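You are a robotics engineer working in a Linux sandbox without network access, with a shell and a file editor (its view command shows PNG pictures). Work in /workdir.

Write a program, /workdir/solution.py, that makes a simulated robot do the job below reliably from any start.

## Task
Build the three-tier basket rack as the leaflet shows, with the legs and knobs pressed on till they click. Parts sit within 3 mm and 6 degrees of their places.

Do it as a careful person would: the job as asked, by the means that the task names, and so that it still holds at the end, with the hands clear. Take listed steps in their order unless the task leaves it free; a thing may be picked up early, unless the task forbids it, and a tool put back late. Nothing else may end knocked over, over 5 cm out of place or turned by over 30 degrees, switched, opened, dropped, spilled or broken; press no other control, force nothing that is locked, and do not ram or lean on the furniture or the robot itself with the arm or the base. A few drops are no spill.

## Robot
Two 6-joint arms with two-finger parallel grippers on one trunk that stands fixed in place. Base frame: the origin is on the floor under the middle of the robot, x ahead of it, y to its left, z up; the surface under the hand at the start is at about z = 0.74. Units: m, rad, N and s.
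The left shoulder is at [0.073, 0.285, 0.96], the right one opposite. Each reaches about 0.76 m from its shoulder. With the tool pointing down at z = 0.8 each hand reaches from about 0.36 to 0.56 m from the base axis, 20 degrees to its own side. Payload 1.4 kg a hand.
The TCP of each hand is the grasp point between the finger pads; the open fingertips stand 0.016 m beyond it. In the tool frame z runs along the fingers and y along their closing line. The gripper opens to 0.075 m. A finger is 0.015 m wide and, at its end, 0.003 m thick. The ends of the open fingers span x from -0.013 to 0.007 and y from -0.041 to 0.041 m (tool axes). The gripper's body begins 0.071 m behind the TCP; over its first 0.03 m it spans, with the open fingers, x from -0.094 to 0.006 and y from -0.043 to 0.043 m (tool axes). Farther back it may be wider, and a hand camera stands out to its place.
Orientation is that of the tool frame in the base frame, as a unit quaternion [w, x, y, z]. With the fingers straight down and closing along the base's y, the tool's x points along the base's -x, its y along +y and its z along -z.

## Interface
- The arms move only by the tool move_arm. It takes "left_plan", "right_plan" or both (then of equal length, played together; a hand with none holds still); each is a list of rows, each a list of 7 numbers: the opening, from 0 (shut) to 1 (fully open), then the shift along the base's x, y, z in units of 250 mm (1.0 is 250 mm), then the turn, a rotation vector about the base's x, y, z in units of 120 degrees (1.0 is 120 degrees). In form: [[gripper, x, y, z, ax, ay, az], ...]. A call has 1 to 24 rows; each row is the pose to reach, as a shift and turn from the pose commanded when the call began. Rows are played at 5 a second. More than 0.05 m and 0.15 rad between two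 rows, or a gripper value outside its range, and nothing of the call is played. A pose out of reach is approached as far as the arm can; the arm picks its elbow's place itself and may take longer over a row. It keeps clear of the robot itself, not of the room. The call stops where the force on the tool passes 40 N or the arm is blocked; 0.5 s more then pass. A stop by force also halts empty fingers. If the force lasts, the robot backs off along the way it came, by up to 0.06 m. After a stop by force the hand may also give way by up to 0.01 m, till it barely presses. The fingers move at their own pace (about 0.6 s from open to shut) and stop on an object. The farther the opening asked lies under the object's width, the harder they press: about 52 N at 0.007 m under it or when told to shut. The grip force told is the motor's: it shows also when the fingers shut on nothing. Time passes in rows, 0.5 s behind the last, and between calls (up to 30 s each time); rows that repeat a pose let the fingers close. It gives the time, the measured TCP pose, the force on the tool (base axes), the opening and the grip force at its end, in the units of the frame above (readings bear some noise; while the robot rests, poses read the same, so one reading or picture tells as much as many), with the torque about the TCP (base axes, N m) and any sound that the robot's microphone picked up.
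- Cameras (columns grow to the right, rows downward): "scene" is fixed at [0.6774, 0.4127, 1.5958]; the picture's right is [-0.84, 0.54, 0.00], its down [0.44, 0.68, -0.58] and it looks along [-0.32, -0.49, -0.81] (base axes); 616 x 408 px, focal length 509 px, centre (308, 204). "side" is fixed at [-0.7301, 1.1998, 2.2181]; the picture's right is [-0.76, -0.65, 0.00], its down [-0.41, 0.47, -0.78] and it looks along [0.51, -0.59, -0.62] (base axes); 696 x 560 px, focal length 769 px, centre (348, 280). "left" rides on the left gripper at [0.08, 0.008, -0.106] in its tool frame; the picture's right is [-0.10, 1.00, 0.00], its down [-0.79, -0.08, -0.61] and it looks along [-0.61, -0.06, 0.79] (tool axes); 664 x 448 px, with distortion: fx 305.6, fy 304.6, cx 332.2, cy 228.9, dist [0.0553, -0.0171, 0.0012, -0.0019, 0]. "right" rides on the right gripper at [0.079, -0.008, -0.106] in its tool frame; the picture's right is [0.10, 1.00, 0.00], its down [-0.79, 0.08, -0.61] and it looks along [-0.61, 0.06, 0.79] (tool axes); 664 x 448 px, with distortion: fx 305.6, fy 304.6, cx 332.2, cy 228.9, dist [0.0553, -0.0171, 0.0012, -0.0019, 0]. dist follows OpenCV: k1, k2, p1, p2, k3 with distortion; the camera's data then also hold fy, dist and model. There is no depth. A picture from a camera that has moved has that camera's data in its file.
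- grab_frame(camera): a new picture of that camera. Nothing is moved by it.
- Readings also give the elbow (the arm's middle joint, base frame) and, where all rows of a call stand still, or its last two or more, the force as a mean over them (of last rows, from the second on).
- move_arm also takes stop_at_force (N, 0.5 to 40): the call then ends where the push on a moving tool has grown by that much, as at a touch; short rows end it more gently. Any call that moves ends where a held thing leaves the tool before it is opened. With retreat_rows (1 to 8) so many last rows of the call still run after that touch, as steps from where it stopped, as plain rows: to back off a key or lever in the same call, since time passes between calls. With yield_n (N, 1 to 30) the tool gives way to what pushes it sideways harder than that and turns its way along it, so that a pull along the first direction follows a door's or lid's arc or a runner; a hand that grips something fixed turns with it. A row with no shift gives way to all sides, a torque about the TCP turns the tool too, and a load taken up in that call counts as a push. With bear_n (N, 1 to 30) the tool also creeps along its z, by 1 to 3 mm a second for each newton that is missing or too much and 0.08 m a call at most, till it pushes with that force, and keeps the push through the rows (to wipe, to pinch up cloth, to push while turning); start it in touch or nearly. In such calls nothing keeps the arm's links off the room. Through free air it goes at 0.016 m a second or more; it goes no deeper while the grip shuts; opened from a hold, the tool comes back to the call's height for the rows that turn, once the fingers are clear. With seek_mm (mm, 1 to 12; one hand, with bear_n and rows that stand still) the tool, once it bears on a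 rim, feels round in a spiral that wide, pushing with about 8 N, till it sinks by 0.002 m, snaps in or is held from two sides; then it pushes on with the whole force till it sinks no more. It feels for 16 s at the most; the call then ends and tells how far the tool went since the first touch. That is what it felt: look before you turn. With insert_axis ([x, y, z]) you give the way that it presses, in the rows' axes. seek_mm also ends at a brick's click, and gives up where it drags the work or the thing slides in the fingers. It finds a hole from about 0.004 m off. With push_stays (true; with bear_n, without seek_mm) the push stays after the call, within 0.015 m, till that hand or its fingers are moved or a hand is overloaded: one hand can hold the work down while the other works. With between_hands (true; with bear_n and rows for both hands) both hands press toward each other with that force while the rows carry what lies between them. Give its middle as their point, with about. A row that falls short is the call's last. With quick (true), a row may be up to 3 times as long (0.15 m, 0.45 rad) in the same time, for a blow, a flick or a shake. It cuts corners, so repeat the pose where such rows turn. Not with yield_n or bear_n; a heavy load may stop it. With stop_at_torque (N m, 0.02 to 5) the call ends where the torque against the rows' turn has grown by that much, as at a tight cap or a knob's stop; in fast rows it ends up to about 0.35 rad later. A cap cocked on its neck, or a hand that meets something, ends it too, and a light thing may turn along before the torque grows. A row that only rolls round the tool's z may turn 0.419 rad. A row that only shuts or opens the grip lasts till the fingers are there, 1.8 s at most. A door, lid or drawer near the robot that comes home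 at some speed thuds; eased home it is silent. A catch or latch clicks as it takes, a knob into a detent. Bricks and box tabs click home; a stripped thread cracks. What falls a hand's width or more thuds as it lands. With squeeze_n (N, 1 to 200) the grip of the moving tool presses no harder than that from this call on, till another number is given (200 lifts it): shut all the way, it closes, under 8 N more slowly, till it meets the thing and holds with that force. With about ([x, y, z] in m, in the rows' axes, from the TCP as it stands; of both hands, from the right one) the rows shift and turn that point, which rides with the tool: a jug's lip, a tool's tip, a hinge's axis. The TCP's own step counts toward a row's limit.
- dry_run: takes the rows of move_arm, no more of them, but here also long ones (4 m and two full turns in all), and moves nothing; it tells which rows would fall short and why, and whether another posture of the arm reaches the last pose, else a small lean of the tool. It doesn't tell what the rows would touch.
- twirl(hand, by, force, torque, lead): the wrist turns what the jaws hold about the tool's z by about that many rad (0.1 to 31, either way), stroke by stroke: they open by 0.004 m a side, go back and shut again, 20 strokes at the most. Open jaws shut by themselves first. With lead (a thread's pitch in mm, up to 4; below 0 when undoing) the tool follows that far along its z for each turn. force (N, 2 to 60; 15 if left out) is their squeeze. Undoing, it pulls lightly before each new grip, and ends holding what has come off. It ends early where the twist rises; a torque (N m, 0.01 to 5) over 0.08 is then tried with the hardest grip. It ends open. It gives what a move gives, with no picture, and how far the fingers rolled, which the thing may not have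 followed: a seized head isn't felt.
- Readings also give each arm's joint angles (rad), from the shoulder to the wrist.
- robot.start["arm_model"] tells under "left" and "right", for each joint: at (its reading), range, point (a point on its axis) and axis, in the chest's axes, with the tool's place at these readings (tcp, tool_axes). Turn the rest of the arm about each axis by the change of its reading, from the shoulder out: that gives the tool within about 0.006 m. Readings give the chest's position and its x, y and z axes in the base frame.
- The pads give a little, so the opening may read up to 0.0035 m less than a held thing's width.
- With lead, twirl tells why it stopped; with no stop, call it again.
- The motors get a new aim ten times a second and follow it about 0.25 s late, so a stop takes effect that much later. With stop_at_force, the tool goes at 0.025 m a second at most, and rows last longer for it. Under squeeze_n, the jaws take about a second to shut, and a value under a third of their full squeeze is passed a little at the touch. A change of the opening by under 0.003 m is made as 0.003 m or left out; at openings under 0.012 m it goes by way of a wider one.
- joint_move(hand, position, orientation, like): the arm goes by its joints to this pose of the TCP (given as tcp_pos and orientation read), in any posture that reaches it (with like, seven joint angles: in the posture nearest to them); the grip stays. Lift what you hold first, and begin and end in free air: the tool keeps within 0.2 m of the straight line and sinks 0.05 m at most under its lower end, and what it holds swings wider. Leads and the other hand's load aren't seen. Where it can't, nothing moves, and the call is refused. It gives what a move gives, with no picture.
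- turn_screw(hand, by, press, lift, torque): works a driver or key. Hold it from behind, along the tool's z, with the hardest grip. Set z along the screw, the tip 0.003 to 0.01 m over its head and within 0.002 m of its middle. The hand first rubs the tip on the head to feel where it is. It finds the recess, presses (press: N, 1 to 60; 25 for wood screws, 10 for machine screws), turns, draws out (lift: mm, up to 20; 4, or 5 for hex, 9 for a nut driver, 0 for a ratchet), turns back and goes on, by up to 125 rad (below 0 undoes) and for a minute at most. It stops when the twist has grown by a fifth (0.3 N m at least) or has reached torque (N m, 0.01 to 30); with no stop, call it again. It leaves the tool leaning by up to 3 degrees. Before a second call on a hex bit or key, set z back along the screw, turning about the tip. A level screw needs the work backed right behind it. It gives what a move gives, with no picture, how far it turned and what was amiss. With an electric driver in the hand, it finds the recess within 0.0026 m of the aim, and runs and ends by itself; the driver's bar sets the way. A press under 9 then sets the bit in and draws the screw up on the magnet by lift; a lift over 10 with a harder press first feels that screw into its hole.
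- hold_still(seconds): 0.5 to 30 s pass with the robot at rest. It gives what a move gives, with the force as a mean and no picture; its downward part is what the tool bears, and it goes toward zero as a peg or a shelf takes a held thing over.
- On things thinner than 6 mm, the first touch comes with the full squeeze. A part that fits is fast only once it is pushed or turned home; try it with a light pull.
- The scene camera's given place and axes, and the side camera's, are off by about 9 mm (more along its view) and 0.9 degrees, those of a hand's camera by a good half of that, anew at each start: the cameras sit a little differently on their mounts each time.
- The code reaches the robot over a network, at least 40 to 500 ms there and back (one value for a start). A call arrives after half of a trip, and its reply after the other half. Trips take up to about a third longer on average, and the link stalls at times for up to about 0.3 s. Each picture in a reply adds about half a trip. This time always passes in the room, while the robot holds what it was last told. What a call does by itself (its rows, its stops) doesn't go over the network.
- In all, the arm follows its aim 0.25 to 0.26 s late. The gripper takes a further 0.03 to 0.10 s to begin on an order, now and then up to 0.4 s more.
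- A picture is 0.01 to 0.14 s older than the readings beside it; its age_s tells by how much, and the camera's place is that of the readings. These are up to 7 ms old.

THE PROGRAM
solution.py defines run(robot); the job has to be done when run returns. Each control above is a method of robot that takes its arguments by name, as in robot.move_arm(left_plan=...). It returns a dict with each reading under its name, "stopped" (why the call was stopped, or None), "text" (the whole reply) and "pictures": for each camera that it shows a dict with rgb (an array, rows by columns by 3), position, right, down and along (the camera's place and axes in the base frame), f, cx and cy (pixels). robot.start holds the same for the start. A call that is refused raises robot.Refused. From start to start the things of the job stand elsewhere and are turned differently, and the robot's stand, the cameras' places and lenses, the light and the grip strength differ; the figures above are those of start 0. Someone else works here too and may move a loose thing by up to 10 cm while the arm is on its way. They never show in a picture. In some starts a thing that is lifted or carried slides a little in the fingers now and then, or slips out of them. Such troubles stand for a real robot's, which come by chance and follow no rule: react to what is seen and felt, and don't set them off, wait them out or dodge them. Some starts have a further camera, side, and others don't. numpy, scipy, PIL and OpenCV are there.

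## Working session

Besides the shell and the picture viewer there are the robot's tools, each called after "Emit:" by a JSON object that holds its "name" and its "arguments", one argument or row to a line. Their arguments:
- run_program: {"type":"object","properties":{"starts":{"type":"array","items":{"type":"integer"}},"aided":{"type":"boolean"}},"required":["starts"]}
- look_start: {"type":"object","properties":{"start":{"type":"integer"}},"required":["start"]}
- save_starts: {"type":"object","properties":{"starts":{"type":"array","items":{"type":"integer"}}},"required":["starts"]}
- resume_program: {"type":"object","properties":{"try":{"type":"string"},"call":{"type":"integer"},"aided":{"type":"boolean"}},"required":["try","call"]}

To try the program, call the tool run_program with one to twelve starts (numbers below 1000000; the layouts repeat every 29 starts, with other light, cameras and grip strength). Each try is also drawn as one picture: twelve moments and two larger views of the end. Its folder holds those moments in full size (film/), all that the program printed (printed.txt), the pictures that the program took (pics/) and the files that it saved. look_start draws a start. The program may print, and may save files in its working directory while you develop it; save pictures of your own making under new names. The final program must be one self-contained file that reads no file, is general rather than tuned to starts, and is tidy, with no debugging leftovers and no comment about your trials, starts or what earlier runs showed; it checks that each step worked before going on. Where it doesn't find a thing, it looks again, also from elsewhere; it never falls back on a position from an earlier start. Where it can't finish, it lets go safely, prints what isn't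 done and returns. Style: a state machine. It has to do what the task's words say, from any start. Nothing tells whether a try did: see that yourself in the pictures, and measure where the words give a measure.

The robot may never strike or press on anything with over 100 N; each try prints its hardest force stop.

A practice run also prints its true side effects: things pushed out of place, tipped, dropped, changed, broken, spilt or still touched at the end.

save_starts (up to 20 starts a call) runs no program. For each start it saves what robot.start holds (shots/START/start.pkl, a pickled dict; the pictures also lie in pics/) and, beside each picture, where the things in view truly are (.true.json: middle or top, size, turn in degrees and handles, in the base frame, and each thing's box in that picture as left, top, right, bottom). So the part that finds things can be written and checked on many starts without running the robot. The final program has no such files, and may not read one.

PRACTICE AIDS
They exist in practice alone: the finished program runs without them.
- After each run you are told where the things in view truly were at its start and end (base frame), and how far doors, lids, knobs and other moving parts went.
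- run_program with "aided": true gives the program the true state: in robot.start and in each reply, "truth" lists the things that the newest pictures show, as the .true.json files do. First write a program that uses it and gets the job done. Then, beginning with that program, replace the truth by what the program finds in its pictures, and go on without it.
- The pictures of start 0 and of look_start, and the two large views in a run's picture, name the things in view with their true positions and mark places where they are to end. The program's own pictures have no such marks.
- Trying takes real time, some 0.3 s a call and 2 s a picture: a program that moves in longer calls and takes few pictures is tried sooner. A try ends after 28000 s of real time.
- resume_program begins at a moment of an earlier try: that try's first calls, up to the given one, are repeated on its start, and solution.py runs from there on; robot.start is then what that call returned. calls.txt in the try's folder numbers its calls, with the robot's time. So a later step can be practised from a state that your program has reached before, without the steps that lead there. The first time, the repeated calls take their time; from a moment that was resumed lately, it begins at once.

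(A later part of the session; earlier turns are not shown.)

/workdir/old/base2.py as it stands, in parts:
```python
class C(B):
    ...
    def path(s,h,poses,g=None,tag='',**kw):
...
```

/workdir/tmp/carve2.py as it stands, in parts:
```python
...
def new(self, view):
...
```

```bash
cd /workdir && wc -l src/*.py && cat src/m_job.py
```

```text
   130 src/a_geom.py
   150 src/b_shape.py
   142 src/c_parts.py
   309 src/d_vision.py
   218 src/e_arm.py
   129 src/f_kinds.py
   236 src/g_find.py
   133 src/h_world.py
   341 src/i_plan.py
   246 src/j_rig.py
   271 src/k_scout.py
   428 src/l_hands.py
   535 src/m_job.py
   183 src/z_dev.py
  3451 total


# ---------------------------------------------------------------- choosing what to do

AWKWARD = 4.3


def footprint_gap(place, points):
    """How far, seen from above, the nearest of the points lies outside a basket at this pose."""
    outside = np.abs(apply(inv(place), points)[:, :2]) - BASKET.shape.high[:2]
    return np.linalg.norm(np.maximum(outside, 0), axis=1).min()


def floor_points(kind):
    """Points that fill a kind of part as seen from above."""
    spans = zip(kind.shape.low[:2], kind.shape.high[:2])
    xs, ys = (np.linspace(low, high, int((high - low) / 0.02) + 2) for low, high in spans)
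    return np.vstack([kind.skin, [(x, y, kind.shape.middle[2]) for x in xs for y in ys]])


def footprint(part):
    return apply(part.world(), floor_points(part.kind))


def site_cost(place):
    """How hard it is for the arms to get at all of a rack that stands here."""
    (x, y), skew = place[:2, 3], wrap(yaw_of(place) - 90 * DEG, math.pi)
    return ((x - 0.435) / 0.04) ** 4 + ((y + 0.02) / 0.07) ** 4 + (skew / (14 * DEG)) ** 2


def cheapest(options):
    return min(filter(None, options), key=lambda option: option.cost, default=None)


def first(options):
    return next(filter(None, options), None)


class Foreman:
    """Chooses the site, the next part and the way to move it."""

    def __init__(self, world, planner, scout):
        self.world, self.planner, self.scout = world, planner, scout
        self.steps = leaflet()
        self.site = self.steps[0][0]
        self.failures, self.stuck, self.reserved, self.waiting = [], [], [], []
        self.costs = {}
        self.area, self.dragged = None, 0

    def open_seats(self):
        return [seat for step in self.steps for seat in step if not seat.part]

    def step(self):
        """The open seats of the first step that has any, the farthest from the robot first."""
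        step = first([seat for seat in step if not seat.part] for step in self.steps) or []
        return sorted(step, key=lambda seat: -seat.world()[0, 3])

    def supply(self):
        """The parts that would do for this step."""
        seat = self.step()[0]
        return [part for part in self.scout.sure(seat.kind, seat.colour) if not part.built]

    def loose_parts(self):
        return [part for part in self.world.parts if not part.built and part.kind is not HOLDER]

    def on_site(self):
        """The parts that keep the first basket off the site: they lie there, or it would shut them off for good."""
        return [part for part in self.loose_parts() if not self.site.part and part.colour != self.site.colour and (
            footprint_gap(self.site.world(), footprint(part)) < 0.012
            or self.stuck.count(part) < 2 and self.effort(part, [self.site]) > self.effort(part) + 4)]

    def choose_site(self):
        """Where both arms can reach all of the rack, with little in the way."""
        green = self.supply()[0]
        others = [(part, footprint(part)) for part in self.world.parts if part is not green]
        needed = [self.ways(part)[3:4] for part in self.loose_parts() if part in self.stuck]

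        def cost(place):
            total = site_cost(place)
            for part, points in others:
                room = footprint_gap(place, points)
                if part.kind is HOLDER:
                    total += max(0.1 - room, 0) * 40 + 100 * (room < 0.03)
                else:
                    clearing = 50 if part in self.stuck else 6 if part.kind is BASKET else 1
                    total += clearing * (room < 0.015) + 0.4 * (room < 0.035)
            total += 20 * sum(way.clearance(BASKET.shape, place) < 4 * MM for ways in needed for way in ways)
            points = apply(place, floor_points(BASKET))
            overhang = max(self.world.near + 0.018 - points[:, 0].min(), 0)
            return total + 30 * (~self.world.bare(points)).mean() + 2000 * overhang

        options = [flat_pose(x, y, TABLE, yaw * DEG) for x in np.arange(0.39, 0.505, 0.01)
                   for y in np.arange(-0.15, 0.11, 0.015) for yaw in (80, 90, 100)]
        self.site.place = min(options, key=cost)
        if self.area is None:
            kit = np.vstack([footprint(part) for part in self.world.parts + [self.site.ghost]])
            self.area = ConvexHull(kit[:, :2]).equations

    def ranked(self, stances, at):
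        """The stances at a part or seat, the best first; those like one that has failed are disliked."""
        for stance in stances:
            stance.at = at
            stance.cost += sum(math.exp(-(size_of(gap(stance.tool, failed.tool)) / 0.03) ** 2)
                               for failed in self.failures if failed.arm is stance.arm)
        return sorted(stances, key=lambda stance: stance.cost)

    def takes(self, part, place=None, skip=()):
        place = part.world() if place is None else place
        return self.ranked([stance for arm in self.world.arms for stance in self.planner.stances(
            arm, part.kind.grasps, place @ part.kind.spins, lift_of(part), [part, *skip])], part)

    def strokes(self, part, skip):
        strokes = [stroke for arm in self.world.arms for stroke in self.planner.strokes(arm, part, skip)]
        return self.ranked(strokes, part)

    def puts(self, seat, skip, takes=None):
        """The stances at a seat; with takes, only those with their grasps."""
        stances = []
        for arm in self.world.arms:
            grasps = seat.kind.grasps + ([arm.grasp] if arm.held else [])
            if takes is not None:
                grasps = list(dict.fromkeys(take.grasp for take in takes if take.arm is arm))
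            grasps = list(filter(seat.admits, grasps))
            if grasps:
                stances += self.planner.stances(arm, grasps, seat.over(0) @ seat.kind.spins, seat.rise, skip,
                                                bool(seat.parent), PRESSES[1] * seat.clicks)
        return self.ranked(stances, seat)

    def ways(self, part, seats=()):
        """The takes of a part, or else the strokes, if no loose part were in the way and these seats were filled."""
        self.world.ghosts, skip = [seat.ghost for seat in seats], self.loose_parts()
        ways = self.takes(part, skip=skip)
        if part.parent is None and (not ways or ways[0].cost > 4):
            ways = sorted(ways + self.strokes(part, skip), key=lambda way: way.cost)
        self.world.ghosts = []
        return ways

    def effort(self, part, seats=(), shift=np.zeros(3), rank=0):
        """The cost of the best of these ways, or of a lower rank, if the part lay a little aside."""
        place, part.place = part.place, pose(shift) @ part.place
        key = (part, (part.world() // 0.004).tobytes(), (self.site.place // 0.01).tobytes(),
               frozenset(self.open_seats()) - set(seats))
        if key not in self.costs:
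            costs = [way.cost + 3 * isinstance(way, Stroke) for way in self.ways(part, seats)]
            self.costs[key] = sorted(costs) + [99] * 4
        part.place = place
        return self.costs[key][rank]

    def efforts(self, part, seats=()):
        """The effort, and for a small part near the rack also what it would be with bad luck."""
        near = part.kind is not BASKET and part.moves < 2 and footprint_gap(self.site.place, part.middle()[None]) < 0.22
        unlucky = [self.effort(part, seats, shift, 3) for shift in ring(0, 0, 0, 0.012, 4) if near]
        return np.array([self.effort(part, seats)] + unlucky)

    def shut_off(self, part, seats):
        """Whether filling these seats might make a part hard to get."""
        return (self.efforts(part, seats) > np.maximum(self.efforts(part) + 0.8, 2.5)).any()

    def before(self, part):
        """The open seats up to the end of the last step that needs such a part, and the open seats of that step."""
        steps = [[seat for seat in step if not seat.part] for step in self.steps]
        last = max((k for k, step in enumerate(steps) if step and step[0].takes(part)), default=len(steps) - 1)
        return sum(steps[:last + (part.kind is not BASKET)], []), steps[last]

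    def urgent(self):
        """The parts that are too far to be gripped or that the rack is about to shut off, the most pressing first."""
        parts = [part for part in self.loose_parts() if part in self.scout.sure(part.kind, part.colour) and (
            (self.efforts(part).max() if self.site.part else self.effort(part)) > 4
            or self.shut_off(part, self.before(part)[0] if part in self.supply() else self.step()))]
        return sorted(parts, key=lambda part: (
            part in self.supply(), not self.shut_off(part, self.step()), self.effort(part)))

    def rescue(self):
        """A plan that moves an urgent part, if possible without harm to the others."""
        urgent = self.urgent()
        for part in urgent:
            self.waiting = [other for other in urgent if other is not part]
            plan, self.waiting = self.shift(part), []
            if plan:
                return plan
        return None

    def next_seats(self):
        """The far seats of this step, but for those where a part would be in the way."""
        step = self.step()
        return [seat for seat in step if seat.world()[0, 3] > step[0].world()[0, 3] - 0.06 and not self.on_site()
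                and all(way.clearance(seat.kind.shape, seat.world()) > 4 * MM for way in self.reserved)
                and not any(self.shut_off(part, [seat]) for part in self.waiting)]

    def bring(self, takes):
        """The best plan that takes a part straight to one of the next seats."""
        takes = [take for take in takes if take.at in self.supply()]
        skip = [take.at for take in takes[:1] if take.at is take.arm.held or not self.site.part]
        return cheapest(self.planner.connect(seat.kind, takes, self.puts(seat, skip), skip)
                        for seat in self.next_seats() if takes)

    def deliver(self, takes):
        """The same; but where that is awkward, a plan that lays the part where it can be taken better."""
        plan = self.bring(takes)
        part = plan.take.at if plan else first(take.at for take in takes if take.at in self.supply())
        good = plan and (plan.cost < AWKWARD or part.moves > 2)
        if good or not part or part.kind is DIVIDER or not self.next_seats():
            return plan
        takes = [take for take in takes if take.at is part]
        return self.set_aside(part, takes, [], self.next_seats(), plan.cost + 2 if plan else 20, np.inf) or plan

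    def spots(self, part, rest, teams):
        """Free places for a part, among the kit and near an arm of each team, with their costs; the best first."""
        centres = np.vstack([RANDOM.uniform([0.26, -0.55], [0.62, 0.5], (1000, 2)),
                             RANDOM.normal(part.middle()[:2], 0.08, (500, 2))])
        places = poses(np.insert(centres, 2, TABLE, 1), turns(RANDOM.uniform(0, 2 * math.pi, len(centres)), 2)) @ rest
        points = floor_points(part.kind) @ np.swapaxes(places[:, :3, :3], 1, 2) + places[:, None, :3, 3]
        points[..., 2] = TABLE + 0.012
        others = cKDTree(np.vstack([footprint(other)[:, :2] for other in self.world.standing() if other is not part]))
        ok = self.world.bare(points).all(1) & (points[..., 0].min(1) > self.world.near + 0.025)
        ok &= (others.query(places[:, :2, 3])[0] > 0.016) & (reach_to(centres, self.world.arms) < 0.59)
        tried, spots = [stance.place[:3, 3] for stance in self.failures if isinstance(stance.at, Seat)], []
        for place, own in zip(places[ok], points[ok]):
            room, off_site = others.query(own[:, :2])[0].min() - 0.008, footprint_gap(self.site.world(), own)
            failed = any(np.linalg.norm(place[:3, 3] - at) < part.shape.radius for at in tried)
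            if room < 0.008 or off_site < 0.03 or failed:
                continue
            room, dirty = min(room, self.world.foreign(own).min() - 0.01), ~self.world.clean(own)
            outside = (own[:, :2] @ self.area[:, :2].T + self.area[:, 2]).max(1)
            if room > 0.008 and outside.max() < 0.1 and not (dirty & (outside > 0)).any():
                reach = max(reach_to(place[:3, 3], arms) for arms in teams if arms)
                crowding = 0.02 / min(room, 0.04) + 0.05 / min(off_site, 0.1) + 10 * dirty.mean() ** 0.5
                straying = 2 * off_site + 25 * max(outside.max(), 0) + ((reach - 0.36) / 0.2) ** 2
                rolling_off = 0.03 * (part.kind.fold > 2) / (own[:, 0].min() - self.world.near)
                spots.append((crowding + straying + rolling_off, place))
        spots.sort(key=lambda spot: spot[0])
        return (spot for spot in spots if all(way.clearance(part.shape, spot[1]) > 8 * MM for way in self.reserved))

    def set_aside(self, part, takes, filled, seats, least=np.inf, fine=5):
        """A plan, cheaper than least, that lays a part on a free spot. When some seats have been filled, it must be
        possible to take it there; there is a fine unless it can then go straight to one of the other seats."""
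        kind, best = part.kind, None
        ghosts = self.world.ghosts = [seat.ghost for seat in filled]
        later = [put for seat in seats for put in self.puts(seat, self.loose_parts() + [part, seat.ghost])]
        self.world.ghosts = []
        rest = min(kind.rests, key=lambda rest: all(
            (rest @ kind.spins @ take.grasp.tool)[:, 2, 2].min() > -0.5 for take in takes))
        for arm in dict.fromkeys(put.arm for put in later):
            for count, (cost, place) in enumerate(self.spots(part, rest, [{take.arm for take in takes}, [arm]])):
                if count > (30 if best else 150) or cost + (3.5 if count < 10 else 5.5) > least:
                    break
                puts = self.puts(Seat(kind, part.colour, place), [part], takes)
                plan = self.planner.connect(kind, takes, puts, [part], False)
                if plan and cost + plan.cost < least:
                    self.world.ghosts = ghosts
                    again = self.takes(part, place)
                    self.world.ghosts = []
                    if not again:
                        continue
                    then = self.planner.connect(kind, again, later, [part], False)
                    cost += plan.cost + 3 / len(again) + (then.cost if then else again[0].cost + fine)
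                    if cost < least:
                        best, least = plan, cost
        log("aside", kind.name, least)
        return best

    def put_down(self, holding):
        """A plan that leaves a held part on the bench anyhow; it falls the last bit if the fingers reach under it."""
        part, kind = holding.at, holding.at.kind
        rests = kind.rests[:1 if kind is BASKET else None] + [kind.resting(holding.place[:3, :3])]
        for rest, drop in itertools.product(rests, (0.0, 6 * MM, 15 * MM)):
            for _, place in itertools.islice(self.spots(part, rest, [[holding.arm]]), 60):
                puts = self.puts(Seat(kind, part.colour, place, drop=drop), [part], [holding])
                if puts:
                    return Plan(holding, puts[0])
        return None

    def blockers(self, way):
        return [part for part in self.loose_parts()
                if part is not way.at and way.clearance(part.shape, part.world()) < 4 * MM]

    def move(self, part):
        """A plan that takes a part toward its seat if it is due, or else to a better spot."""
        takes = [take for take in self.takes(part) if take.cost < self.effort(part) + 2]
        plan = self.deliver(takes)
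        if takes and not plan and part.kind is not DIVIDER and part.moves < 5:
            plan = self.set_aside(part, takes, *self.before(part))
        return plan

    def rake(self, part, leeway):
        """A plan that rakes a far part nearer, with a stroke not much worse than if no loose part were in the way."""
        if part.parent or self.effort(part, rank=3 * (leeway > 1 and part.kind is not BASKET)) < 2.5:
            return None
        least = min([stroke.cost for stroke in self.strokes(part, self.loose_parts())] + [99])
        return first(Plan(stroke) for stroke in self.strokes(part, [part]) if stroke.cost < least + leeway)

    def drags(self, part):
        """The drags that take the rack away from a part that it shuts off, if no loose part were in the way."""
        baskets = [basket for basket in self.world.parts if basket.built and basket.kind is BASKET]
        here, middle, needed = self.site.place, part.middle()[None], min(self.effort(part), 50) - 1.5
        if not baskets or needed < 2 or footprint_gap(here, middle) > 0.15 or self.dragged > 3:
            return []
        skip = self.loose_parts()
        takes, drags = self.takes(max(baskets, key=lambda basket: basket.middle()[2]), skip=skip), []
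        nearest = max(self.world.near + 0.082, 0.39)
        for x, y in itertools.product(np.linspace(nearest, 0.5, 3), np.linspace(-0.13, 0.11, 5)):
            shift = np.array([x, y, here[2, 3]]) - here[:3, 3]
            self.site.place = pose(shift) @ here
            gain = footprint_gap(self.site.place, middle) - footprint_gap(here, middle)
            if gain > 0.02 and self.effort(part) < needed:
                cost = self.effort(part) + 15 * np.linalg.norm(shift) + site_cost(self.site.place) / 8
                drags += self.planner.drags(takes, shift, cost, skip)[:1]
            self.site.place = here
        return sorted((drag for drag in drags if part not in self.blockers(drag)), key=lambda drag: drag.cost)

    def clear_way(self, ways, depth):
        """A plan that moves a part that is in one of these ways, or else a drag that is free."""
        best = {}
        for way in ways:
            best.setdefault(tuple(self.blockers(way)), way)
        costs = {key: way.cost + sum(3 if other.kind is BASKET else 1.5 for other in key) for key, way in best.items()}
        for key in sorted(costs, key=costs.get)[:4]:
            if not key and isinstance(best[key], Drag):
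                return Plan(best[key])
            if not key and (self.reserved or self.waiting):
                break
            self.reserved.append(best[key])
            plan = first(self.shift(other, depth - 1) for other in key
                         if all(other is not way.at for way in self.reserved))
            self.reserved.pop()
            if plan:
                return plan
        return None

    def shift(self, part, depth=2):
        """A plan that moves a part, or that makes way for that."""
        return (self.move(part) or self.rake(part, 0.8) or depth and self.clear_way(self.ways(part), depth)
                or self.rake(part, 9) or depth == 2 and self.clear_way(self.drags(part), depth))

    def clear_site(self):
        """A plan that takes a part off the site. Where none of them can be moved, another site is chosen."""
        for _ in range(3):
            parts = sorted(self.on_site(), key=lambda part: (part.kind is not BASKET, self.effort(part)))
            plan = first(self.shift(part) for part in parts)
            if plan or not parts:
                return plan
            self.stuck += parts
            self.choose_site()
        return None

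    def plan(self):
        """The next move of a part, or None."""
        supply = sorted(self.supply(), key=self.effort)
        takes = (take for part in supply for take in self.takes(part))
        return (self.rescue() or self.clear_site() or self.deliver(sorted(takes, key=lambda take: take.cost))
                or first(self.shift(part) for part in supply))

    def replan(self, holding, persist):
        """What to do with a part that is in the hand: go on to its seat, or lay it down to take it anew."""
        part, plan = holding.at, self.bring([holding])
        if plan and (part.kind is DIVIDER or persist and part.kind.firm(holding.grasp) and plan.cost < AWKWARD):
            return plan
        return self.set_aside(part, [holding], *self.before(part)) or self.put_down(holding) or plan


# ---------------------------------------------------------------- the state machine

PATIENCE = 15


class Job:
    """Each state is a method that returns the next state."""

    def __init__(self, robot):
        self.rig = Rig(robot)
        self.world = World(self.rig.arms)
        planner = Planner(self.world)
        self.mover = Mover(self.rig, planner)
        self.scout = Scout(self.rig, self.world, self.mover)
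        self.hands = Hands(self.rig, self.world, planner, self.mover, self.scout)
        self.foreman = Foreman(self.world, planner, self.scout)
        self.plan = self.stance = self.trouble = None
        self.mated = False
        self.looks = self.troubles = self.detours = 0

    def run(self, state):
        """Whatever goes wrong in a state, the job recovers from it, or in the end gives up safely."""
        while state:
            checkpoint(self, state)
            try:
                state = state()
            except Exception as trouble:
                if not isinstance(trouble, Trouble): log("PRINT CRASH " + traceback.format_exc())  # DEV
                print(trouble)
                self.trouble, self.troubles = trouble, self.troubles + 1
                state = self.recover if self.troubles < PATIENCE else self.give_up

    def holder(self):
        return next((arm for arm in self.rig.arms if arm.held), None)

    def survey(self):
        self.scout.survey()
        self.looks = 12
        return self.decide

    def search(self):
        log("missing", [(k.name, c) for k, c in self.scout.missing()])
        self.looks -= 1
        self.scout.search()
        return self.decide

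    def decide(self):
        seat, self.stance, self.trouble = first(self.foreman.step()), None, None
        if self.holder():
            self.plan = self.foreman.replan(self.hands.holding(self.holder()), self.troubles % 3 > 0)
            if not self.plan:
                raise Trouble(f"there is no place for the {self.holder().held.kind.name} in the hand")
            describe(self.plan)
            return self.hand_over if self.plan.give else self.put
        if not seat:
            return self.finish
        if self.looks > 0 and self.scout.missing():
            return self.search
        if not self.foreman.supply():
            raise Trouble(f"no {seat.colour} {seat.kind.name} can be found")
        if seat is self.foreman.site and (self.troubles or not self.detours):
            self.foreman.choose_site()
            log("site", self.foreman.site.place[:2, 3], yaw_of(self.foreman.site.place) / DEG)
        self.plan = self.foreman.plan() if self.detours < 2 * PATIENCE else None
        if not self.plan:
            self.scout.reconsider(self.foreman.supply()[0])
            raise Trouble(f"there is no way to bring a {seat.colour} {seat.kind.name} to its place")
        describe(self.plan)
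        return self.take if self.plan.put else self.drag if isinstance(self.plan.take, Drag) else self.rake

    def drag(self):
        self.stance = self.plan.take
        self.foreman.dragged += 1
        self.hands.drag(self.stance)
        return self.decide

    def rake(self):
        self.stance, self.looks, self.detours = self.plan.take, max(self.looks, 4), self.detours + 1
        self.hands.rake(self.stance)
        self.foreman.failures.append(self.stance)
        return self.decide

    def take(self):
        self.stance, self.looks = self.plan.take, max(self.looks, 2)
        self.hands.take(self.stance)
        return self.hand_over if self.plan.give else self.put

    def hand_over(self):
        self.stance = None
        self.hands.hand_over(self.plan.give, self.plan.receive)
        return self.put

    def put(self):
        self.stance = self.plan.put
        arm, part, seat = self.stance.arm, self.plan.take.at, self.stance.at
        if seat.parent:
            self.hands.mate(self.stance)
            self.stance, self.mated = None, True
            if seat.clicks:
                self.built(seat, part)
            self.hands.let_go(arm)
            return self.check
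        self.hands.lay(self.stance)
        self.detours, part.moves = self.detours + 1, part.moves + 1
        if seat is self.foreman.site:
            seat.place = BASKET.level(part.place, seat.place)
            self.built(seat, part)
        return self.decide

    def check(self):
        """A part that clicked is home; any other must be seen on its seat."""
        arm, part, seat = self.plan.put.arm, self.plan.take.at, self.plan.put.at
        for attempt in range(3 * (not seat.part)):
            if attempt or self.trouble:
                self.scout.face(arm, seat.ghost)
            seated = self.hands.check(arm, part, seat)
            if seated:
                self.built(seat, part)
            if seated is not None:
                break
        self.mated = False
        if not seat.part:
            self.foreman.failures.append(self.plan.put)
            if seated is None:
                self.scout.forget(part)
            raise Trouble(f"the {seat.kind.name} isn't on its seat")
        return self.decide

    def built(self, seat, part):
        seat.part, part.built, part.parent, part.place = part, True, seat, np.eye(4)
        self.troubles = self.detours = 0
        self.foreman.failures = [stance for stance in self.foreman.failures if stance.at in self.foreman.loose_parts()]

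    def recover(self):
        trouble, self.looks = self.trouble, max(self.looks, 8)
        if not self.world.parts:
            return self.survey
        if isinstance(trouble, Slipped):
            self.scout.forget(trouble.thing)
            self.mover.glide(trouble.arm, raised(trouble.arm.node.place, 0.03))
        elif isinstance(trouble, Lost):
            self.mover.glide(trouble.arm, raised(trouble.arm.node.place, 0.03))
            self.mover.park(trouble.arm)
            self.scout.refind(trouble.thing)
        elif self.stance:
            self.foreman.failures.append(self.stance)
            if isinstance(trouble, Stopped) and self.stance.at in self.foreman.loose_parts() and not self.holder():
                self.scout.doubt(self.stance.at)
        return self.check if self.mated else self.decide

    def give_up(self):
        """Lay down what is held, if there is a place for it."""
        try:
            if plan := self.holder() and self.foreman.put_down(self.hands.holding(self.holder())):
                self.hands.lay(plan.put)
        except Exception as trouble:
            print(trouble)
        return self.finish

    def finish(self):
        for arm in self.rig.arms:
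            try:
                if arm.held:
                    self.world.remove(arm.held)
                    self.hands.let_go(arm)
                self.mover.park(arm)
            except Exception as trouble:
                print(trouble)
        undone = [f"{seat.colour} {seat.kind.name}" for seat in self.foreman.open_seats()]
        print("Not done: " + ", ".join(undone) if undone else "The rack is built.")


def run(robot):
    job = Job(robot)
    job.run(job.survey)
```

```bash
cd /workdir && cat src/l_hands.py
```

```text
# ---------------------------------------------------------------- the rack

PITCH = 101.2 * MM
STUD = 12 * MM
HOVER = 20 * MM
PRESSES = (19, 23, 27, 31)


class Seat(Node):
    """Where a part is to go. Over the last `depth` of its way down it slides on to what is there; with a `drop` it
    is let go that much too high. A cup is brought in sideways, along its seat's y, till it leans on the wall. The
    guide is the seat of the basket that can be seen beyond the held part."""

    def __init__(self, kind, colour, place, parent=None, depth=0.0, drop=0.0):
        super().__init__(place, parent)
        self.kind, self.colour, self.depth, self.drop = kind, colour, depth, drop
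        self.ghost = Part(kind, colour, np.eye(4), self)
        self.part = None
        self.rise = depth + HOVER * (1.5 if kind is BASKET and parent else 1)
        self.clicks = parent is not None and kind in (LEG, KNOB)
        self.sideways = EY * (parent is not None and kind is CUP)
        self.guide = None if kind is BASKET else parent

    def takes(self, part):
        return (self.kind, self.colour) == (part.kind, part.colour)

    def admits(self, grasp):
        """Whether no fingertip goes ahead of a part that is brought in sideways."""
        return (gripper_balls(grasp.tool, grasp.width)[HAND[:, 2] > 0] @ self.sideways).max() < 23 * MM

    def over(self, height, short=0.0):
        return raised(self.world() @ pose(-short * self.sideways), height + self.drop)


def leaflet():
    """The leaflet's steps, each a list of seats. The first seat is the rack's site on the bench."""
    steps, basket = [], None
    for colour, post in zip(TIERS, [(LEG, "white"), (LEG, "white"), (KNOB, "black")]):
        basket = Seat(BASKET, colour, pose(PITCH * EZ), basket, STUD if basket else 0.0)
        steps += [[basket], [Seat(DIVIDER, "white", flat_pose(0, 0, FLOOR, 90 * DEG), basket, 36 * MM)],
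                  [Seat(*post, pose(point), basket, STUD) for point in POSTS]]
    ends = [flat_pose(end * 113 * MM, 0, 0, end * 90 * DEG) for end in (-1, 1)]
    return steps + [[Seat(CUP, "blue", place, basket, 16 * MM) for place in ends]]


# ---------------------------------------------------------------- what the hands do

ARM_PLAY = np.array([1.5 * MM] * 3 + [0.3 * DEG] * 3)
PINCH_PLAY = np.array([3 * MM, 0.4 * MM, 3 * MM, 0.7 * DEG, 4 * DEG, 0.7 * DEG])
EDGE_ON_PLAY = PINCH_PLAY * [0.001, 1, 0.001, 1, 0.001, 1]
SLIDES = lattice((9, 0.75), 0, (9, 1.5), 0, (15, 1.875), 0)
WIDE_SLIDES = lattice((24, 1.5), 0, (24, 3), 0, (60, 3.75), 0)
SHIFTS = lattice((9, 1), (9, 1), (9, 1.5), 0, 0, 0)
END_FOR_END = pose(66 * MM * EZ, turns(math.pi, 1))
SKIDS = lattice((24, 1.5), (24, 1.5), 0, 0, 0, (6, 1.5))


def lift_of(part):
    return 0.03 if part.world()[2, 3] > TABLE + 4 * MM and part.kind in (DIVIDER, BASKET, CUP) else 0.02


class Hands:
    """Carries out the moves of a plan, and raises Trouble where a picture or a reading belies one."""

    def __init__(self, rig, world, planner, mover, scout):
        self.rig, self.world, self.planner, self.mover, self.scout = rig, world, planner, mover, scout

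    def take(self, stance):
        """Look at a part from close by, grip it and lift it."""
        arm, grasp, part = stance.arm, stance.grasp, stance.at
        arm.trim = np.eye(4)
        for _ in range(3):
            before = stance.tool
            self.mover.travel(arm, arm.angles(backed(before, STANDOFF)), grasp.opening, shake=0.75)
            self.scout.focus(arm, part)
            place = part.kind.nearest_spin(part.world(), stance.place)
            stances = self.planner.stances(arm, [grasp], place[None], lift_of(part), [part])
            if not stances:
                raise Trouble(f"there is no room to grip the {part.kind.name} that way")
            stance = stances[0]
            log("restance", gap(stance.tool, before) * S6)
            if size_of(gap(stance.tool, before)) < 8 * MM:
                break
        lift = lift_of(part)
        self.close(arm, part, grasp, stance.place)
        self.mover.glide(arm, raised(arm.node.place, lift))
        arm.trim = np.eye(4)
        arm.update()
        if part.kind is BASKET:
            self.find_held(self.rig.look(arm), arm)

    def rake(self, stroke):
        """Look at a part from close by, rake it nearer and look for it again."""
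        arm, part = stroke.arm, stroke.at
        arm.trim = np.eye(4)
        self.mover.travel(arm, stroke.sweep[1], 0.0, shake=0.75)
        self.scout.focus(arm, part, 0.4)
        strokes = self.planner.strokes(arm, part, [part])
        if not strokes:
            raise Trouble(f"there is no room to rake the {part.kind.name} nearer")
        stroke = min(strokes, key=lambda new: new.cost + 30 * size_of(gap(new.tool, stroke.tool)))
        self.mover.travel(arm, stroke.sweep[1], shake=0.75)
        self.scout.forget(part)
        self.mover.glide(arm, *stroke.tools[1:3], step=4 * MM)
        log("raked", gap(arm.node.place, stroke.tools[2]) * S6, arm.force)
        self.mover.glide(arm, stroke.tools[3], shake=0.75)
        self.scout.observe(self.rig.look(arm))

    def drag(self, drag):
        """Pinch the rack's top basket, slide the rack and find it again."""
        arm, basket, site = drag.arm, drag.at, drag.at.chain()[-1]
        arm.trim, arm.grasp = np.eye(4), drag.grasp
        self.mover.travel(arm, arm.angles(backed(drag.tool, STANDOFF)), drag.grasp.opening, shake=0.75)
        self.sight(arm, basket.parent, held=False)
        self.pinch(arm, basket, drag.grasp, BASKET.nearest_spin(basket.world(), drag.place))
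        start = arm.node.place
        try:
            self.mover.glide(arm, pose(drag.shift) @ start, shake=0.5, step=3 * MM)
        finally:
            log("dragged", gap(arm.node.place, pose(drag.shift) @ start) * S6)
            site.place = BASKET.level(arm.node.place @ inv(start) @ site.place, site.place)
            self.let_go(arm)
        self.sight(arm, basket.parent, held=False)

    def pinch(self, arm, part, grasp, place):
        """Move in and shut the fingers on a part that is at this pose."""
        tool = place @ grasp.tool
        self.mover.glide(arm, backed(tool, 0.025), tool, shake=0.625)
        log("at grasp", gap(arm.node.place, tool) * S6)
        if self.mover.home_in(arm, tool) < 12 * MM:
            self.rig.grip(arm, 0.0)
        log("closed", arm.width * 1e3, grasp.width * 1e3)
        if not max(grasp.width - 4.5 * MM, MM) < arm.width < grasp.width + 2 * MM:
            self.rig.grip(arm, grasp.opening)
            self.mover.glide(arm, backed(arm.node.place, STANDOFF))
            raise Trouble(f"the fingers didn't get the {part.kind.name}")

    def close(self, arm, part, grasp, place):
        """Pinch a part, which from now on rides with the hand."""
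        self.pinch(arm, part, grasp, place)
        self.world.remove(part)
        self.world.parts.append(part)
        part.credit(1.0)
        off = gap(inv(arm.node.place) @ place @ grasp.tool, np.eye(4))
        arm.pinch.place = nudge(np.eye(4), off * [1, 0, 1, 0, 1, 0])
        part.place, part.parent = inv(grasp.tool), arm.pinch
        arm.held, arm.grasp = part, grasp

    def hand_over(self, give, receive):
        """One hand holds the part out, and the other takes it."""
        giver, taker, part = give.arm, receive.arm, give.arm.held
        self.mover.travel(giver, give.q, shake=0.75)
        self.sight(giver)
        taker.trim = np.eye(4)
        place = part.kind.nearest_spin(part.world(), receive.place)
        q = taker.angles(backed(place @ receive.grasp.tool, STANDOFF))
        self.mover.travel(taker, q, receive.grasp.opening, shake=0.75)
        view = self.rig.look(taker)
        before = giver.node.place  # DEV
        seen = locate(view, [part], {giver.node: 1.5 * ARM_PLAY}, self.world.bodies() + giver.gripper(), (SHIFTS, 3))
        log("  pass fit", gap(giver.node.place, before) * S6, f"shown {seen.shown:.2f} score {seen.score:.2f} edges {seen.edges:.2f}")
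        show(view, [part], giver.gripper())
        if seen.edges < MADE_OUT or seen.shown < 0.3:
            raise Trouble(f"the {taker.side} hand can't make out the {part.kind.name}")
        giver.trim = giver.node.place @ inv(giver.tool(giver.q))
        self.close(taker, part, receive.grasp, part.kind.nearest_spin(part.world(), receive.place))
        self.let_go(giver)
        self.mover.park(giver)

    def let_go(self, arm):
        """Open the fingers and draw them back."""
        arm.held, arm.sag = None, SAG
        self.rig.grip(arm, arm.grasp.opening)
        self.mover.glide(arm, backed(arm.node.place, STANDOFF))

    def holding(self, arm):
        """The stance of an arm with the grasp that it turns out to have."""
        part = arm.held
        arm.grasp = Grasp(inv(arm.pinch.place @ part.place), arm.grasp.width, 0)
        arm.pinch.place, part.place = np.eye(4), inv(arm.grasp.tool)
        stance = Stance(arm, arm.grasp, part.world(), arm.q, 0)
        stance.at = part
        return stance

    def find_held(self, view, arm):
        """Find how the part lies in the fingers, and return the play it was given, or None if it can't be made out.
        A hand sees its own divider only edge-on."""
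        part, play, searches = arm.held, PINCH_PLAY, (SLIDES, WIDE_SLIDES)
        if part.kind is BASKET:
            searches = (3, 30) + searches
        elif part.kind is DIVIDER:
            play, searches = EDGE_ON_PLAY, (3,)
        before = arm.pinch.place  # DEV
        seen = locate(view, [part], {arm.pinch: play}, self.world.bodies(), searches)
        log("  held", part.kind.name, f"shown {seen.shown:.2f} score {seen.score:.2f} edges {seen.edges:.2f}", gap(arm.pinch.place, before) * S6)
        if part.kind is LEG and seen.edges < 0.78:
            self.turn_round(view, arm, seen)
        if size_of(gap(arm.pinch.place, np.eye(4))) > 9 * MM:
            show(view, [part], self.world.bodies())
            raise Trouble(f"the {part.kind.name} has slid in the fingers")
        return play if seen.edges > MADE_OUT or part.kind is DIVIDER else None

    def turn_round(self, view, arm, seen):
        """Check that a held leg doesn't fit a picture much better end for end."""
        leg, priors = arm.held, (arm.pinch.place, arm.held.place)
        arm.pinch.place, leg.place = np.eye(4), leg.place @ END_FOR_END
        turned = locate(view, [leg], {arm.pinch: PINCH_PLAY}, self.world.bodies(), (SLIDES,))
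        log("  turned", f"shown {turned.shown:.2f} score {turned.score:.2f} edges {turned.edges:.2f}")
        if turned.edges > max(seen.edges + 0.15, 0.77) and turned.score > seen.score:
            raise Trouble("the leg lies the other way round in the fingers")
        arm.pinch.place, leg.place = priors

    def look_across(self, arm, seat):
        """Have the other hand look at the face of a divider held over its seat, to find how it lies in the fingers."""
        view = self.scout.face(arm.other, arm.held, arm.held.world()[:3, 1])
        self.mover.park(arm.other)
        others = self.world.bodies() + arm.fingers()
        log("  across view", bool(view))
        if view and locate(view, [seat.parent.part], {view: 2 * ARM_PLAY}, others, (12, 3, SKIDS)).edges > MADE_OUT:
            before = arm.pinch.place  # DEV
            locate(view, [arm.held], {arm.pinch: PINCH_PLAY}, others, (SLIDES, WIDE_SLIDES), 0.65)
            seen = Evidence(view, arm.held, others)  # DEV
            log("  ACROSS", f"facing {unit(arm.held.middle() - view.world()[:3, 3]) @ arm.held.world()[:3, 1]:.2f} shown {seen.shown:.2f} score {seen.score:.2f} edges {seen.edges:.2f}", gap(arm.pinch.place, before) * S6)
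            show(view, [arm.held, seat.parent.part], others)

    def find_rack(self, view, arm, basket):
        """Find where the hand is by a basket of the rack. Returns the play of what was moved, and the parts to see."""
        free = {basket.chain()[-1]: loose(3 * MM, 2 * DEG, *RIGID), arm.node: ARM_PLAY}
        free.setdefault(basket, loose(0.5 * MM, 0.3 * DEG, 0.5 * MM, 0.3 * DEG))
        parts = sorted((part for part in self.world.parts if part.built and basket in part.chain()),
                       key=lambda part: part is not basket.part)
        priors = [node.place for node in free]  # DEV
        seen = locate(view, parts[:1], free, self.world.bodies(), (12, 3, 30, SKIDS), 0.45)
        log("  rack", f"shown {seen.shown:.2f} score {seen.score:.2f} edges {seen.edges:.2f}", [gap(n.place, p) * S6 for n, p in zip(free, priors)])
        if max(seen.edges, seen.score - 0.07) < MADE_OUT:
            show(view, parts, self.world.bodies())
            raise Lost(f"the {basket.colour} basket isn't where it was", arm, basket)
        return free, parts

    def sight(self, arm, basket=None, held=True):
        """Find in a picture how the part lies in the fingers, and where the hand is by the basket on a seat."""
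        view = self.rig.look(arm)
        if held and (play := self.find_held(view, arm)) is None:
            show(view, [arm.held], self.world.bodies())
            raise Trouble(f"the {arm.held.kind.name} in the fingers can't be made out")
        free, bodies = self.find_rack(view, arm, basket) if basket else ({}, [])
        if held:
            free[arm.pinch], bodies = play, [arm.held] + bodies
        Fit([view], free, bodies, self.world.bodies(), reach=3)
        arm.trim = arm.node.place @ inv(arm.tool(arm.q))
        show(view, bodies, self.world.bodies())

    def tool_for(self, arm, place):
        """The tool's pose that has the held part at a pose that looks like this one."""
        return arm.held.kind.nearest_spin(place, arm.held.world()) @ inv(arm.pinch.place @ arm.held.place)

    def miss(self, arm, place):
        return gap(arm.held.world(), arm.held.kind.nearest_spin(place, arm.held.world()))

    def hover(self, stance):
        """Carry the part to just over its seat."""
        arm, seat = stance.arm, stance.at
        place = seat.kind.nearest_spin(seat.over(seat.rise, 12 * MM), stance.place)
        self.mover.travel(arm, arm.angles(place @ inv(arm.pinch.place @ arm.held.place)), shake=1.0)
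        if seat.kind is BASKET:
            arm.sag = np.clip(arm.q - arm.aim, -0.06, 0.06)

    def lay(self, stance):
        """Set the held part down on the bench."""
        arm, part, seat = stance.arm, stance.arm.held, stance.at
        self.hover(stance)
        self.find_held(self.rig.look(arm), arm)
        self.mover.glide(arm, self.tool_for(arm, seat.over(4 * MM)))
        self.mover.glide(arm, self.tool_for(arm, seat.over(-1.5 * MM)), shake=0.5, step=3 * MM)
        log("laid", self.miss(arm, seat.over(0)) * S6)
        if self.miss(arm, seat.over(0))[2] > 7 * MM:
            self.withdraw(arm, seat)
            raise Trouble(f"something lies under the {part.kind.name}")
        resting = part.kind.nearest_spin(seat.world(), part.world())
        part.place, part.parent = part.kind.level(part.world(), resting), None
        self.let_go(arm)
        self.scout.focus(arm, part)

    def peek(self, arm, seat):
        """Look past a held basket, from wherever nearby most of the rack's top shows."""
        view, centre = self.rig.look(arm), self.tool_for(arm, seat.over(seat.rise))
        others, here, options = self.world.bodies(), arm.node.place, []
        below = [part for part in self.world.parts if part.built and seat.parent in part.chain()]
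        for shift in np.vstack([ring(0, 0, 0, radius, 12) for radius in (0.04, 0.06, 0.08, 0.1)]):
            q, slack = arm.solve(inv(arm.trim) @ pose(shift) @ centre)
            passing = arm.balls(spaced([arm.q, q], 0.03)[1:], arm.width, arm.load())
            if slack > 0.05 and self.world.room(*passing).min() > 6 * MM:
                arm.node.place = pose(shift) @ centre
                count = sum(len(view.outline(part, others)[0]) for part in below)
                options.append((min(count, 550) - 2500 * np.linalg.norm(shift), arm.node.place))
        arm.node.place = here
        log("peek", max([round(count) for count, _ in options] + [-999]))
        self.mover.glide(arm, max(options, key=lambda option: option[0], default=(0, centre))[1], shake=1.0)
        self.sight(arm, seat.parent)
        self.mover.glide(arm, self.tool_for(arm, seat.over(seat.rise - 5 * MM)))

    def align(self, arm, seat, dither):
        """Bring the part to just over where it starts to slide on, and say whether nothing kept it from there."""
        for _ in range(3):
            self.mover.glide(arm, self.tool_for(arm, dither @ seat.over(seat.depth + 4 * MM, 5 * MM)), shake=1.0)
            sag = np.clip(arm.q - arm.aim, -0.06, 0.06)
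            self.sight(arm, seat.guide)
            miss = self.miss(arm, dither @ seat.over(seat.depth + 4 * MM, 5 * MM))
            log("aligned", miss * S6)
            if size_of(miss * [1, 1, 0.3, 0.5, 0.5, 1]) < 1.1 * MM:
                break
            arm.sag = (arm.sag + sag) / 2
        return seat.kind is BASKET or np.linalg.norm(miss[:3]) < 6.5 * MM

    def sink(self, arm, seat, dither, start, end):
        """Lower the part gently from one height to another, wiggle it if it sticks, and say whether it got there."""
        above, tool = (self.tool_for(arm, dither @ seat.over(height, -2 * MM)) for height in (start, end))
        self.mover.glide(arm, above, tool, step=2.5 * MM)
        log("down", end * 1e3, self.miss(arm, seat.world()) * S6, arm.force)
        point = (arm.node.place[:3, 3] + seat.world()[:3, 3]) / 2 if seat.kind is BASKET else seat.world()[:3, 3]
        nudging = -(0.5 if end else 3.5) * EZ
        self.rig.push(arm, arm.angles(tool), point, nudging, shake=0.7)
        log("nudged", self.miss(arm, seat.world()) * S6, arm.force)
        stuck = self.miss(arm, seat.over(end))[2]
        if stuck < 7 * MM:
            return True
        for way in 4.5 * MM * self.bearings(arm, seat):
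            self.rig.push(arm, arm.angles(pose(way + (stuck - 6 * MM) * EZ) @ tool), point, -EZ, shake=0.7)
            log("wiggled", self.miss(arm, seat.world()) * S6, arm.force)
            if self.miss(arm, seat.over(end))[2] < stuck - 3 * MM:
                self.rig.push(arm, arm.angles(tool), point, nudging, shake=0.7)
                break
        return self.miss(arm, seat.over(end))[2] < 7 * MM

    def enter(self, arm, seat, dither):
        """Lower the part, a long way in stages, and say whether a picture shows that it went on."""
        heights = [seat.depth + 3 * MM] + [23 * MM, 12 * MM] * (seat.kind is DIVIDER) + [0]
        for start, end in zip(heights, heights[1:]):
            if not self.sink(arm, seat, dither, start, end):
                break
        self.sight(arm, seat.guide, held=not seat.clicks and seat.kind is not DIVIDER)
        miss = self.miss(arm, seat.world())
        log("seen", miss * S6)
        return (np.linalg.norm(miss[:3] * ([0.6, 0.6, 1] if seat.clicks else 1)) < 6 * MM
                and np.linalg.norm(miss[3:]) < (2.5 if seat.kind is BASKET else 7) * DEG)

    @staticmethod
    def bearings(arm, seat):
        """Four level directions; the first two lie along the camera's line of sight, where it judges worst."""
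        along = unit((seat.world()[:3, 3] - apply(arm.node.place, CAMERA)) * [1, 1, 0])
        return np.array([-along, along, cross(along, EZ), cross(EZ, along)])

    def slide_on(self, arm, seat):
        """Try till the part goes on, each time a little aside of the last."""
        clicks = self.rig.clicks
        for way in [np.zeros(3)] * (2 if seat.kind is DIVIDER else 1) + list(self.bearings(arm, seat)):
            self.sight(arm, seat.guide)
            if seat.kind is BASKET:
                self.peek(arm, seat)
            elif seat.kind is DIVIDER:
                self.look_across(arm, seat)
                self.sight(arm, seat.guide)
            dither = pose(2.5 * MM * way)
            entered = self.align(arm, seat, dither) and self.enter(arm, seat, dither)
            if entered or seat.clicks and self.rig.clicks > clicks:
                return
            if seat.kind is DIVIDER and self.miss(arm, seat.world())[2] < seat.depth - 6 * MM:
                self.unwedge(arm, seat)
            self.withdraw(arm, seat)
        raise Trouble(f"the {seat.kind.name} won't go on")

    def unwedge(self, arm, seat):
        """Set straight a divider that went in askew, lest it take the basket along when it is drawn out."""
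        self.look_across(arm, seat)
        self.mover.glide(arm, self.tool_for(arm, seat.over(self.miss(arm, seat.world())[2])), shake=1.0, step=2.5 * MM)

    def withdraw(self, arm, seat):
        height = seat.rise - max(self.miss(arm, seat.over(0))[2], 0)
        if height > 3 * MM:
            self.mover.glide(arm, raised(arm.node.place, height), shake=0.75)

    def press(self, arm, seat, clicks):
        """Press harder and harder till the part clicks. The push leans toward the rack's middle, lest the rack tip."""
        point, site = seat.world()[:3, 3], seat.chain()[-1].world()[:3, 3]
        way = unit(unit((site - point) * [1, 1, 0]) * 0.1 - EZ)
        q = arm.angles(raised(arm.node.place, -self.miss(arm, seat.world())[2]))
        for force in PRESSES:
            self.rig.push(arm, q, point, force * way)
            log("pressed", force, self.rig.clicks - clicks, self.miss(arm, seat.world()) * S6)
            if self.rig.clicks > clicks:
                return
        raise Trouble(f"the {seat.kind.name} doesn't click")

    def mate(self, stance):
        """Slide the held part on to its seat, press it home if it is to click, and let go."""
        arm, part, seat = stance.arm, stance.arm.held, stance.at
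        self.hover(stance)
        clicks = self.rig.clicks
        try:
            self.slide_on(arm, seat)
            if seat.clicks:
                self.press(arm, seat, clicks)
        except Trouble:
            if not (seat.clicks and self.rig.clicks > clicks):
                if arm.held:
                    self.withdraw(arm, seat)
                    if seat.clicks:  # pressing may have shifted the rack
                        self.sight(arm, seat.guide, held=False)
                raise
        part.place, part.parent = seat.kind.nearest_spin(seat.world(), part.world()), None
        arm.held = None

    def check(self, arm, part, seat):
        """Whether a picture shows the part on its seat; None if it doesn't show the part."""
        view, others = self.rig.look(arm), self.world.bodies()
        free, bodies = self.find_rack(view, arm, seat.guide) if seat.guide else ({}, [])
        part.place = seat.kind.nearest_spin(seat.world(), part.place)
        play = loose(2 * MM, 2 * DEG, 2 * MM, 2 * DEG)
        seen = locate(view, [part], {part: play}, others, (3, SHIFTS) + (30,) * (part.colour != "white"))
        Fit([view], {part: play, **free}, [part] + bodies, others, reach=3)
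        miss = gap(part.place, seat.kind.nearest_spin(seat.world(), part.place))
        log("CHECK", part.kind.name, f"shown {seen.shown:.2f} score {seen.score:.2f} edges {seen.edges:.2f}", miss * S6)
        show(view, [part] + bodies, others)
        if seen.edges > MADE_OUT:
            return bool((np.abs(miss) < [4 * MM] * 3 + [(2 if seat.kind is BASKET else 5) * DEG] * 3).all())
        return None
```

```bash
cd /workdir && cat tmp/v.py; python3 - <<'E'
from PIL import Image, ImageDraw
import glob,os
fs=sorted(glob.glob('runs/035_start197/pics/*.png'))[-12:]
W,H=498,336
im=Image.new('RGB',(W*4,H*3))
for i,f in enumerate(fs):
    p=Image.open(f).convert('RGB').resize((W,H))
    ImageDraw.Draw(p).text((5,5),os.path.basename(f),fill=(255,0,0))
    im.paste(p,((i%4)*W,(i//4)*H))
im.save('tmp/a.png')
E
```

```text
import sys
exec(open('dv.py').read())
ims=[]; which=None
for c in sys.argv[1:]:
    if 'start' in c: which=c; continue
    f=sorted(glob.glob(f'runs/{which}/dev/v{int(c):04d}_*.jpg'))
    if f: im=cv2.resize(cv2.imread(f[-1]),(664,448),interpolation=cv2.INTER_AREA)
    else: im=cv2.resize(pic(which,int(c)),(664,448))
    cv2.putText(im,which[-3:]+' '+str(c),(5,20),0,.7,(0,0,255),2); ims.append(im)
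sheet(ims,3 if len(ims)!=4 else 2)
```

View /workdir/tmp/a.png

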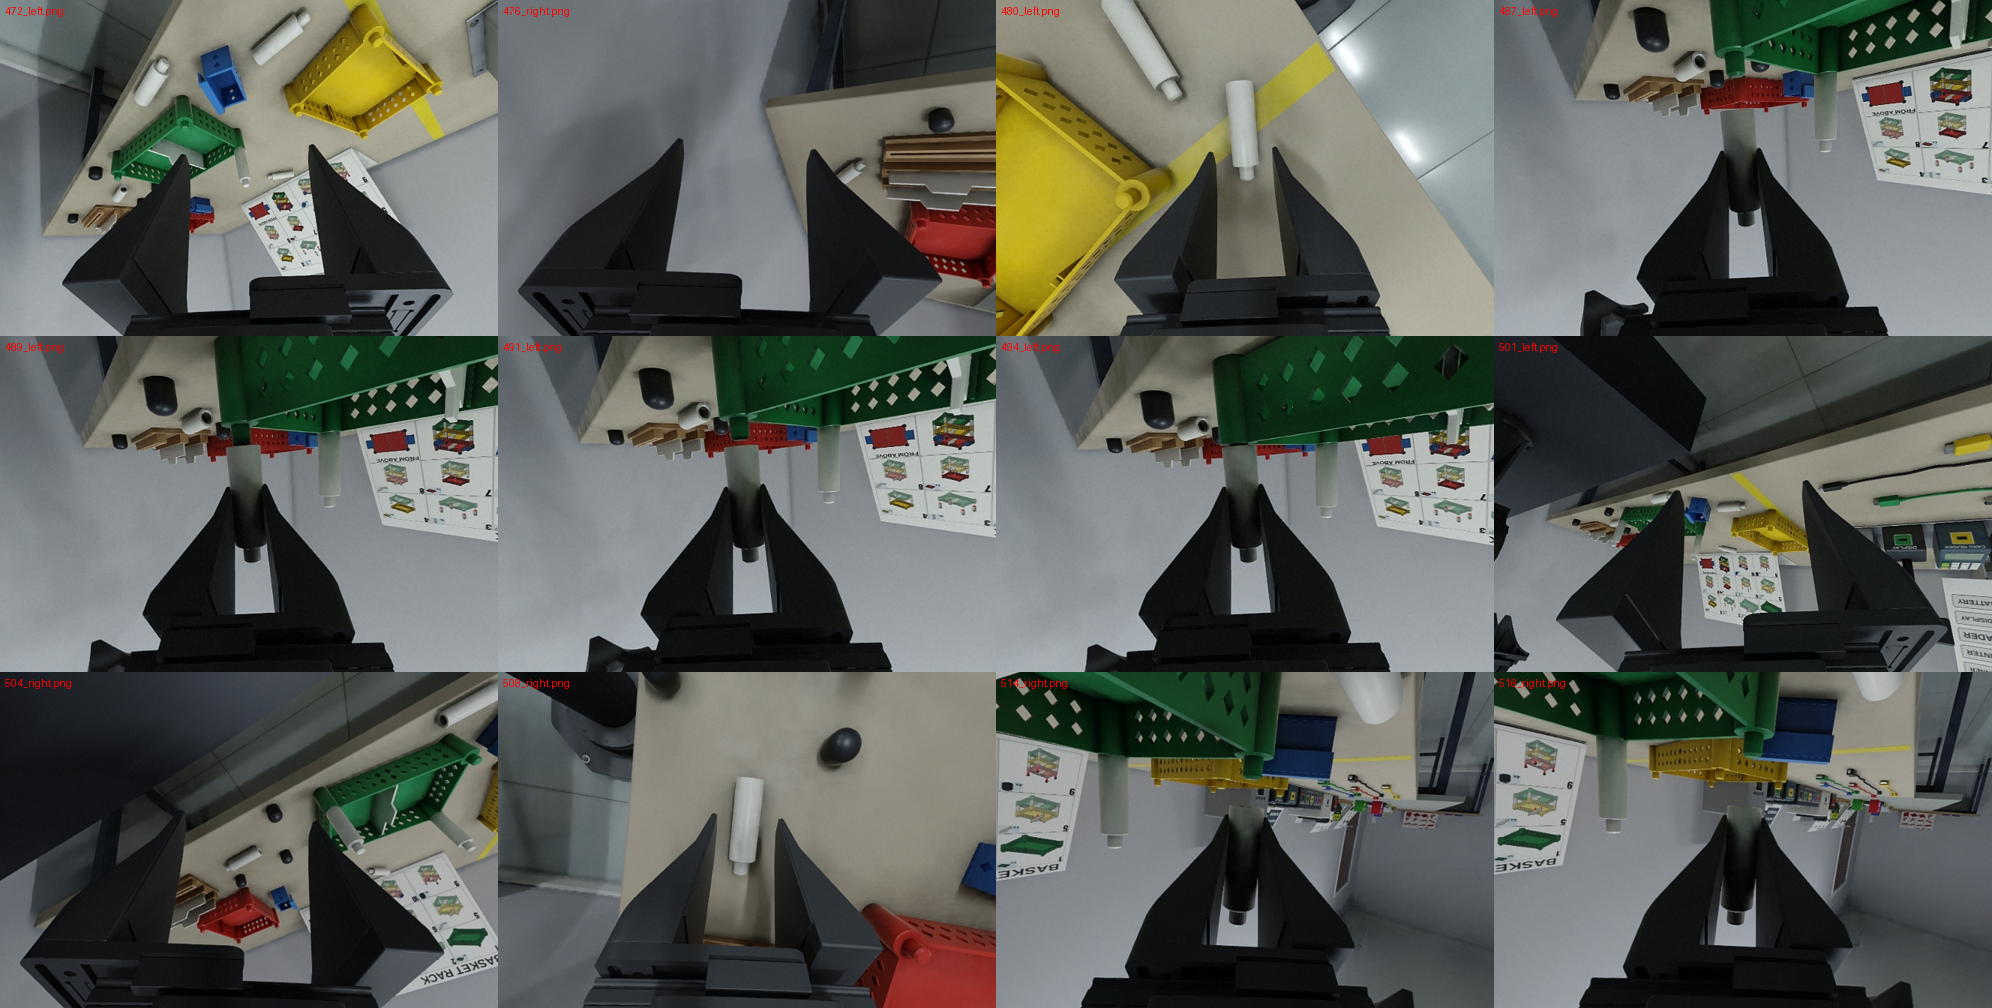

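```bash
cd /workdir && ls runs/035_start197/film; ls runs/035_start197/pics/*.png | xargs -n1 basename | tr '\n' ' '; python3 - <<'E'
from PIL import Image, ImageDraw
import glob,os
fs=sorted(glob.glob('runs/035_start197/film/*.png'))[:12]
p=Image.open(fs[0]); print(p.size)
W,H=616,408
im=Image.new('RGB',(W*3,H*4))
for i,f in enumerate(fs):
    p=Image.open(f).convert('RGB').resize((W,H))
    ImageDraw.Draw(p).text((5,5),os.path.basename(f),fill=(255,0,0))
    im.paste(p,((i%3)*W,(i//3)*H))
im.save('tmp/a.png')
E
```

```text
00_0s.png
01_25s.png
02_88s.png
03_127s.png
04_183s.png
05_259s.png
06_371s.png
07_519s.png
08_716s.png
09_840s.png
10_986s.png
11_1146s.png
000_left.png 000_right.png 000_scene.png 000_side.png 001_scene.png 004_scene.png 005_side.png 008_left.png 011_left.png 013_left.png 017_left.png 021_right.png 024_right.png 026_right.png 030_right.png 036_right.png 043_right.png 049_right.png 055_left.png 063_left.png 068_left.png 072_left.png 078_left.png 084_right.png 092_left.png 100_left.png 106_left.png 112_right.png 115_right.png 120_right.png 122_right.png 128_right.png 133_right.png 138_right.png 143_left.png 148_right.png 152_left.png 157_left.png 160_left.png 165_right.png 171_right.png 176_right.png 182_left.png 186_left.png 192_left.png 196_left.png 201_left.png 205_left.png 207_left.png 212_left.png 217_left.png 221_left.png 226_left.png 229_left.png 233_right.png 240_right.png 245_right.png 249_right.png 253_right.png 255_right.png 260_right.png 265_right.png 269_right.png 273_right.png 278_right.png 282_right.png 286_right.png 291_right.png 295_right.png 298_right.png 303_right.png 308_right.png 313_left.png 319_right.png 323_right.png 327_right.png 330_right.png 336_right.png 341_right.png 344_right.png 350_right.png 356_right.png 360_right.png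 364_right.png 368_left.png 371_left.png 373_left.png 375_left.png 379_right.png 385_right.png 388_left.png 392_right.png 394_right.png 396_right.png 398_right.png 405_right.png 408_right.png 412_right.png 415_right.png 419_left.png 425_left.png 427_left.png 430_left.png 438_left.png 441_right.png 444_right.png 450_right.png 453_left.png 461_left.png 463_left.png 466_left.png 472_left.png 476_right.png 480_left.png 487_left.png 489_left.png 491_left.png 494_left.png 501_left.png 504_right.png 508_right.png 514_right.png 516_right.png (640, 400)
```

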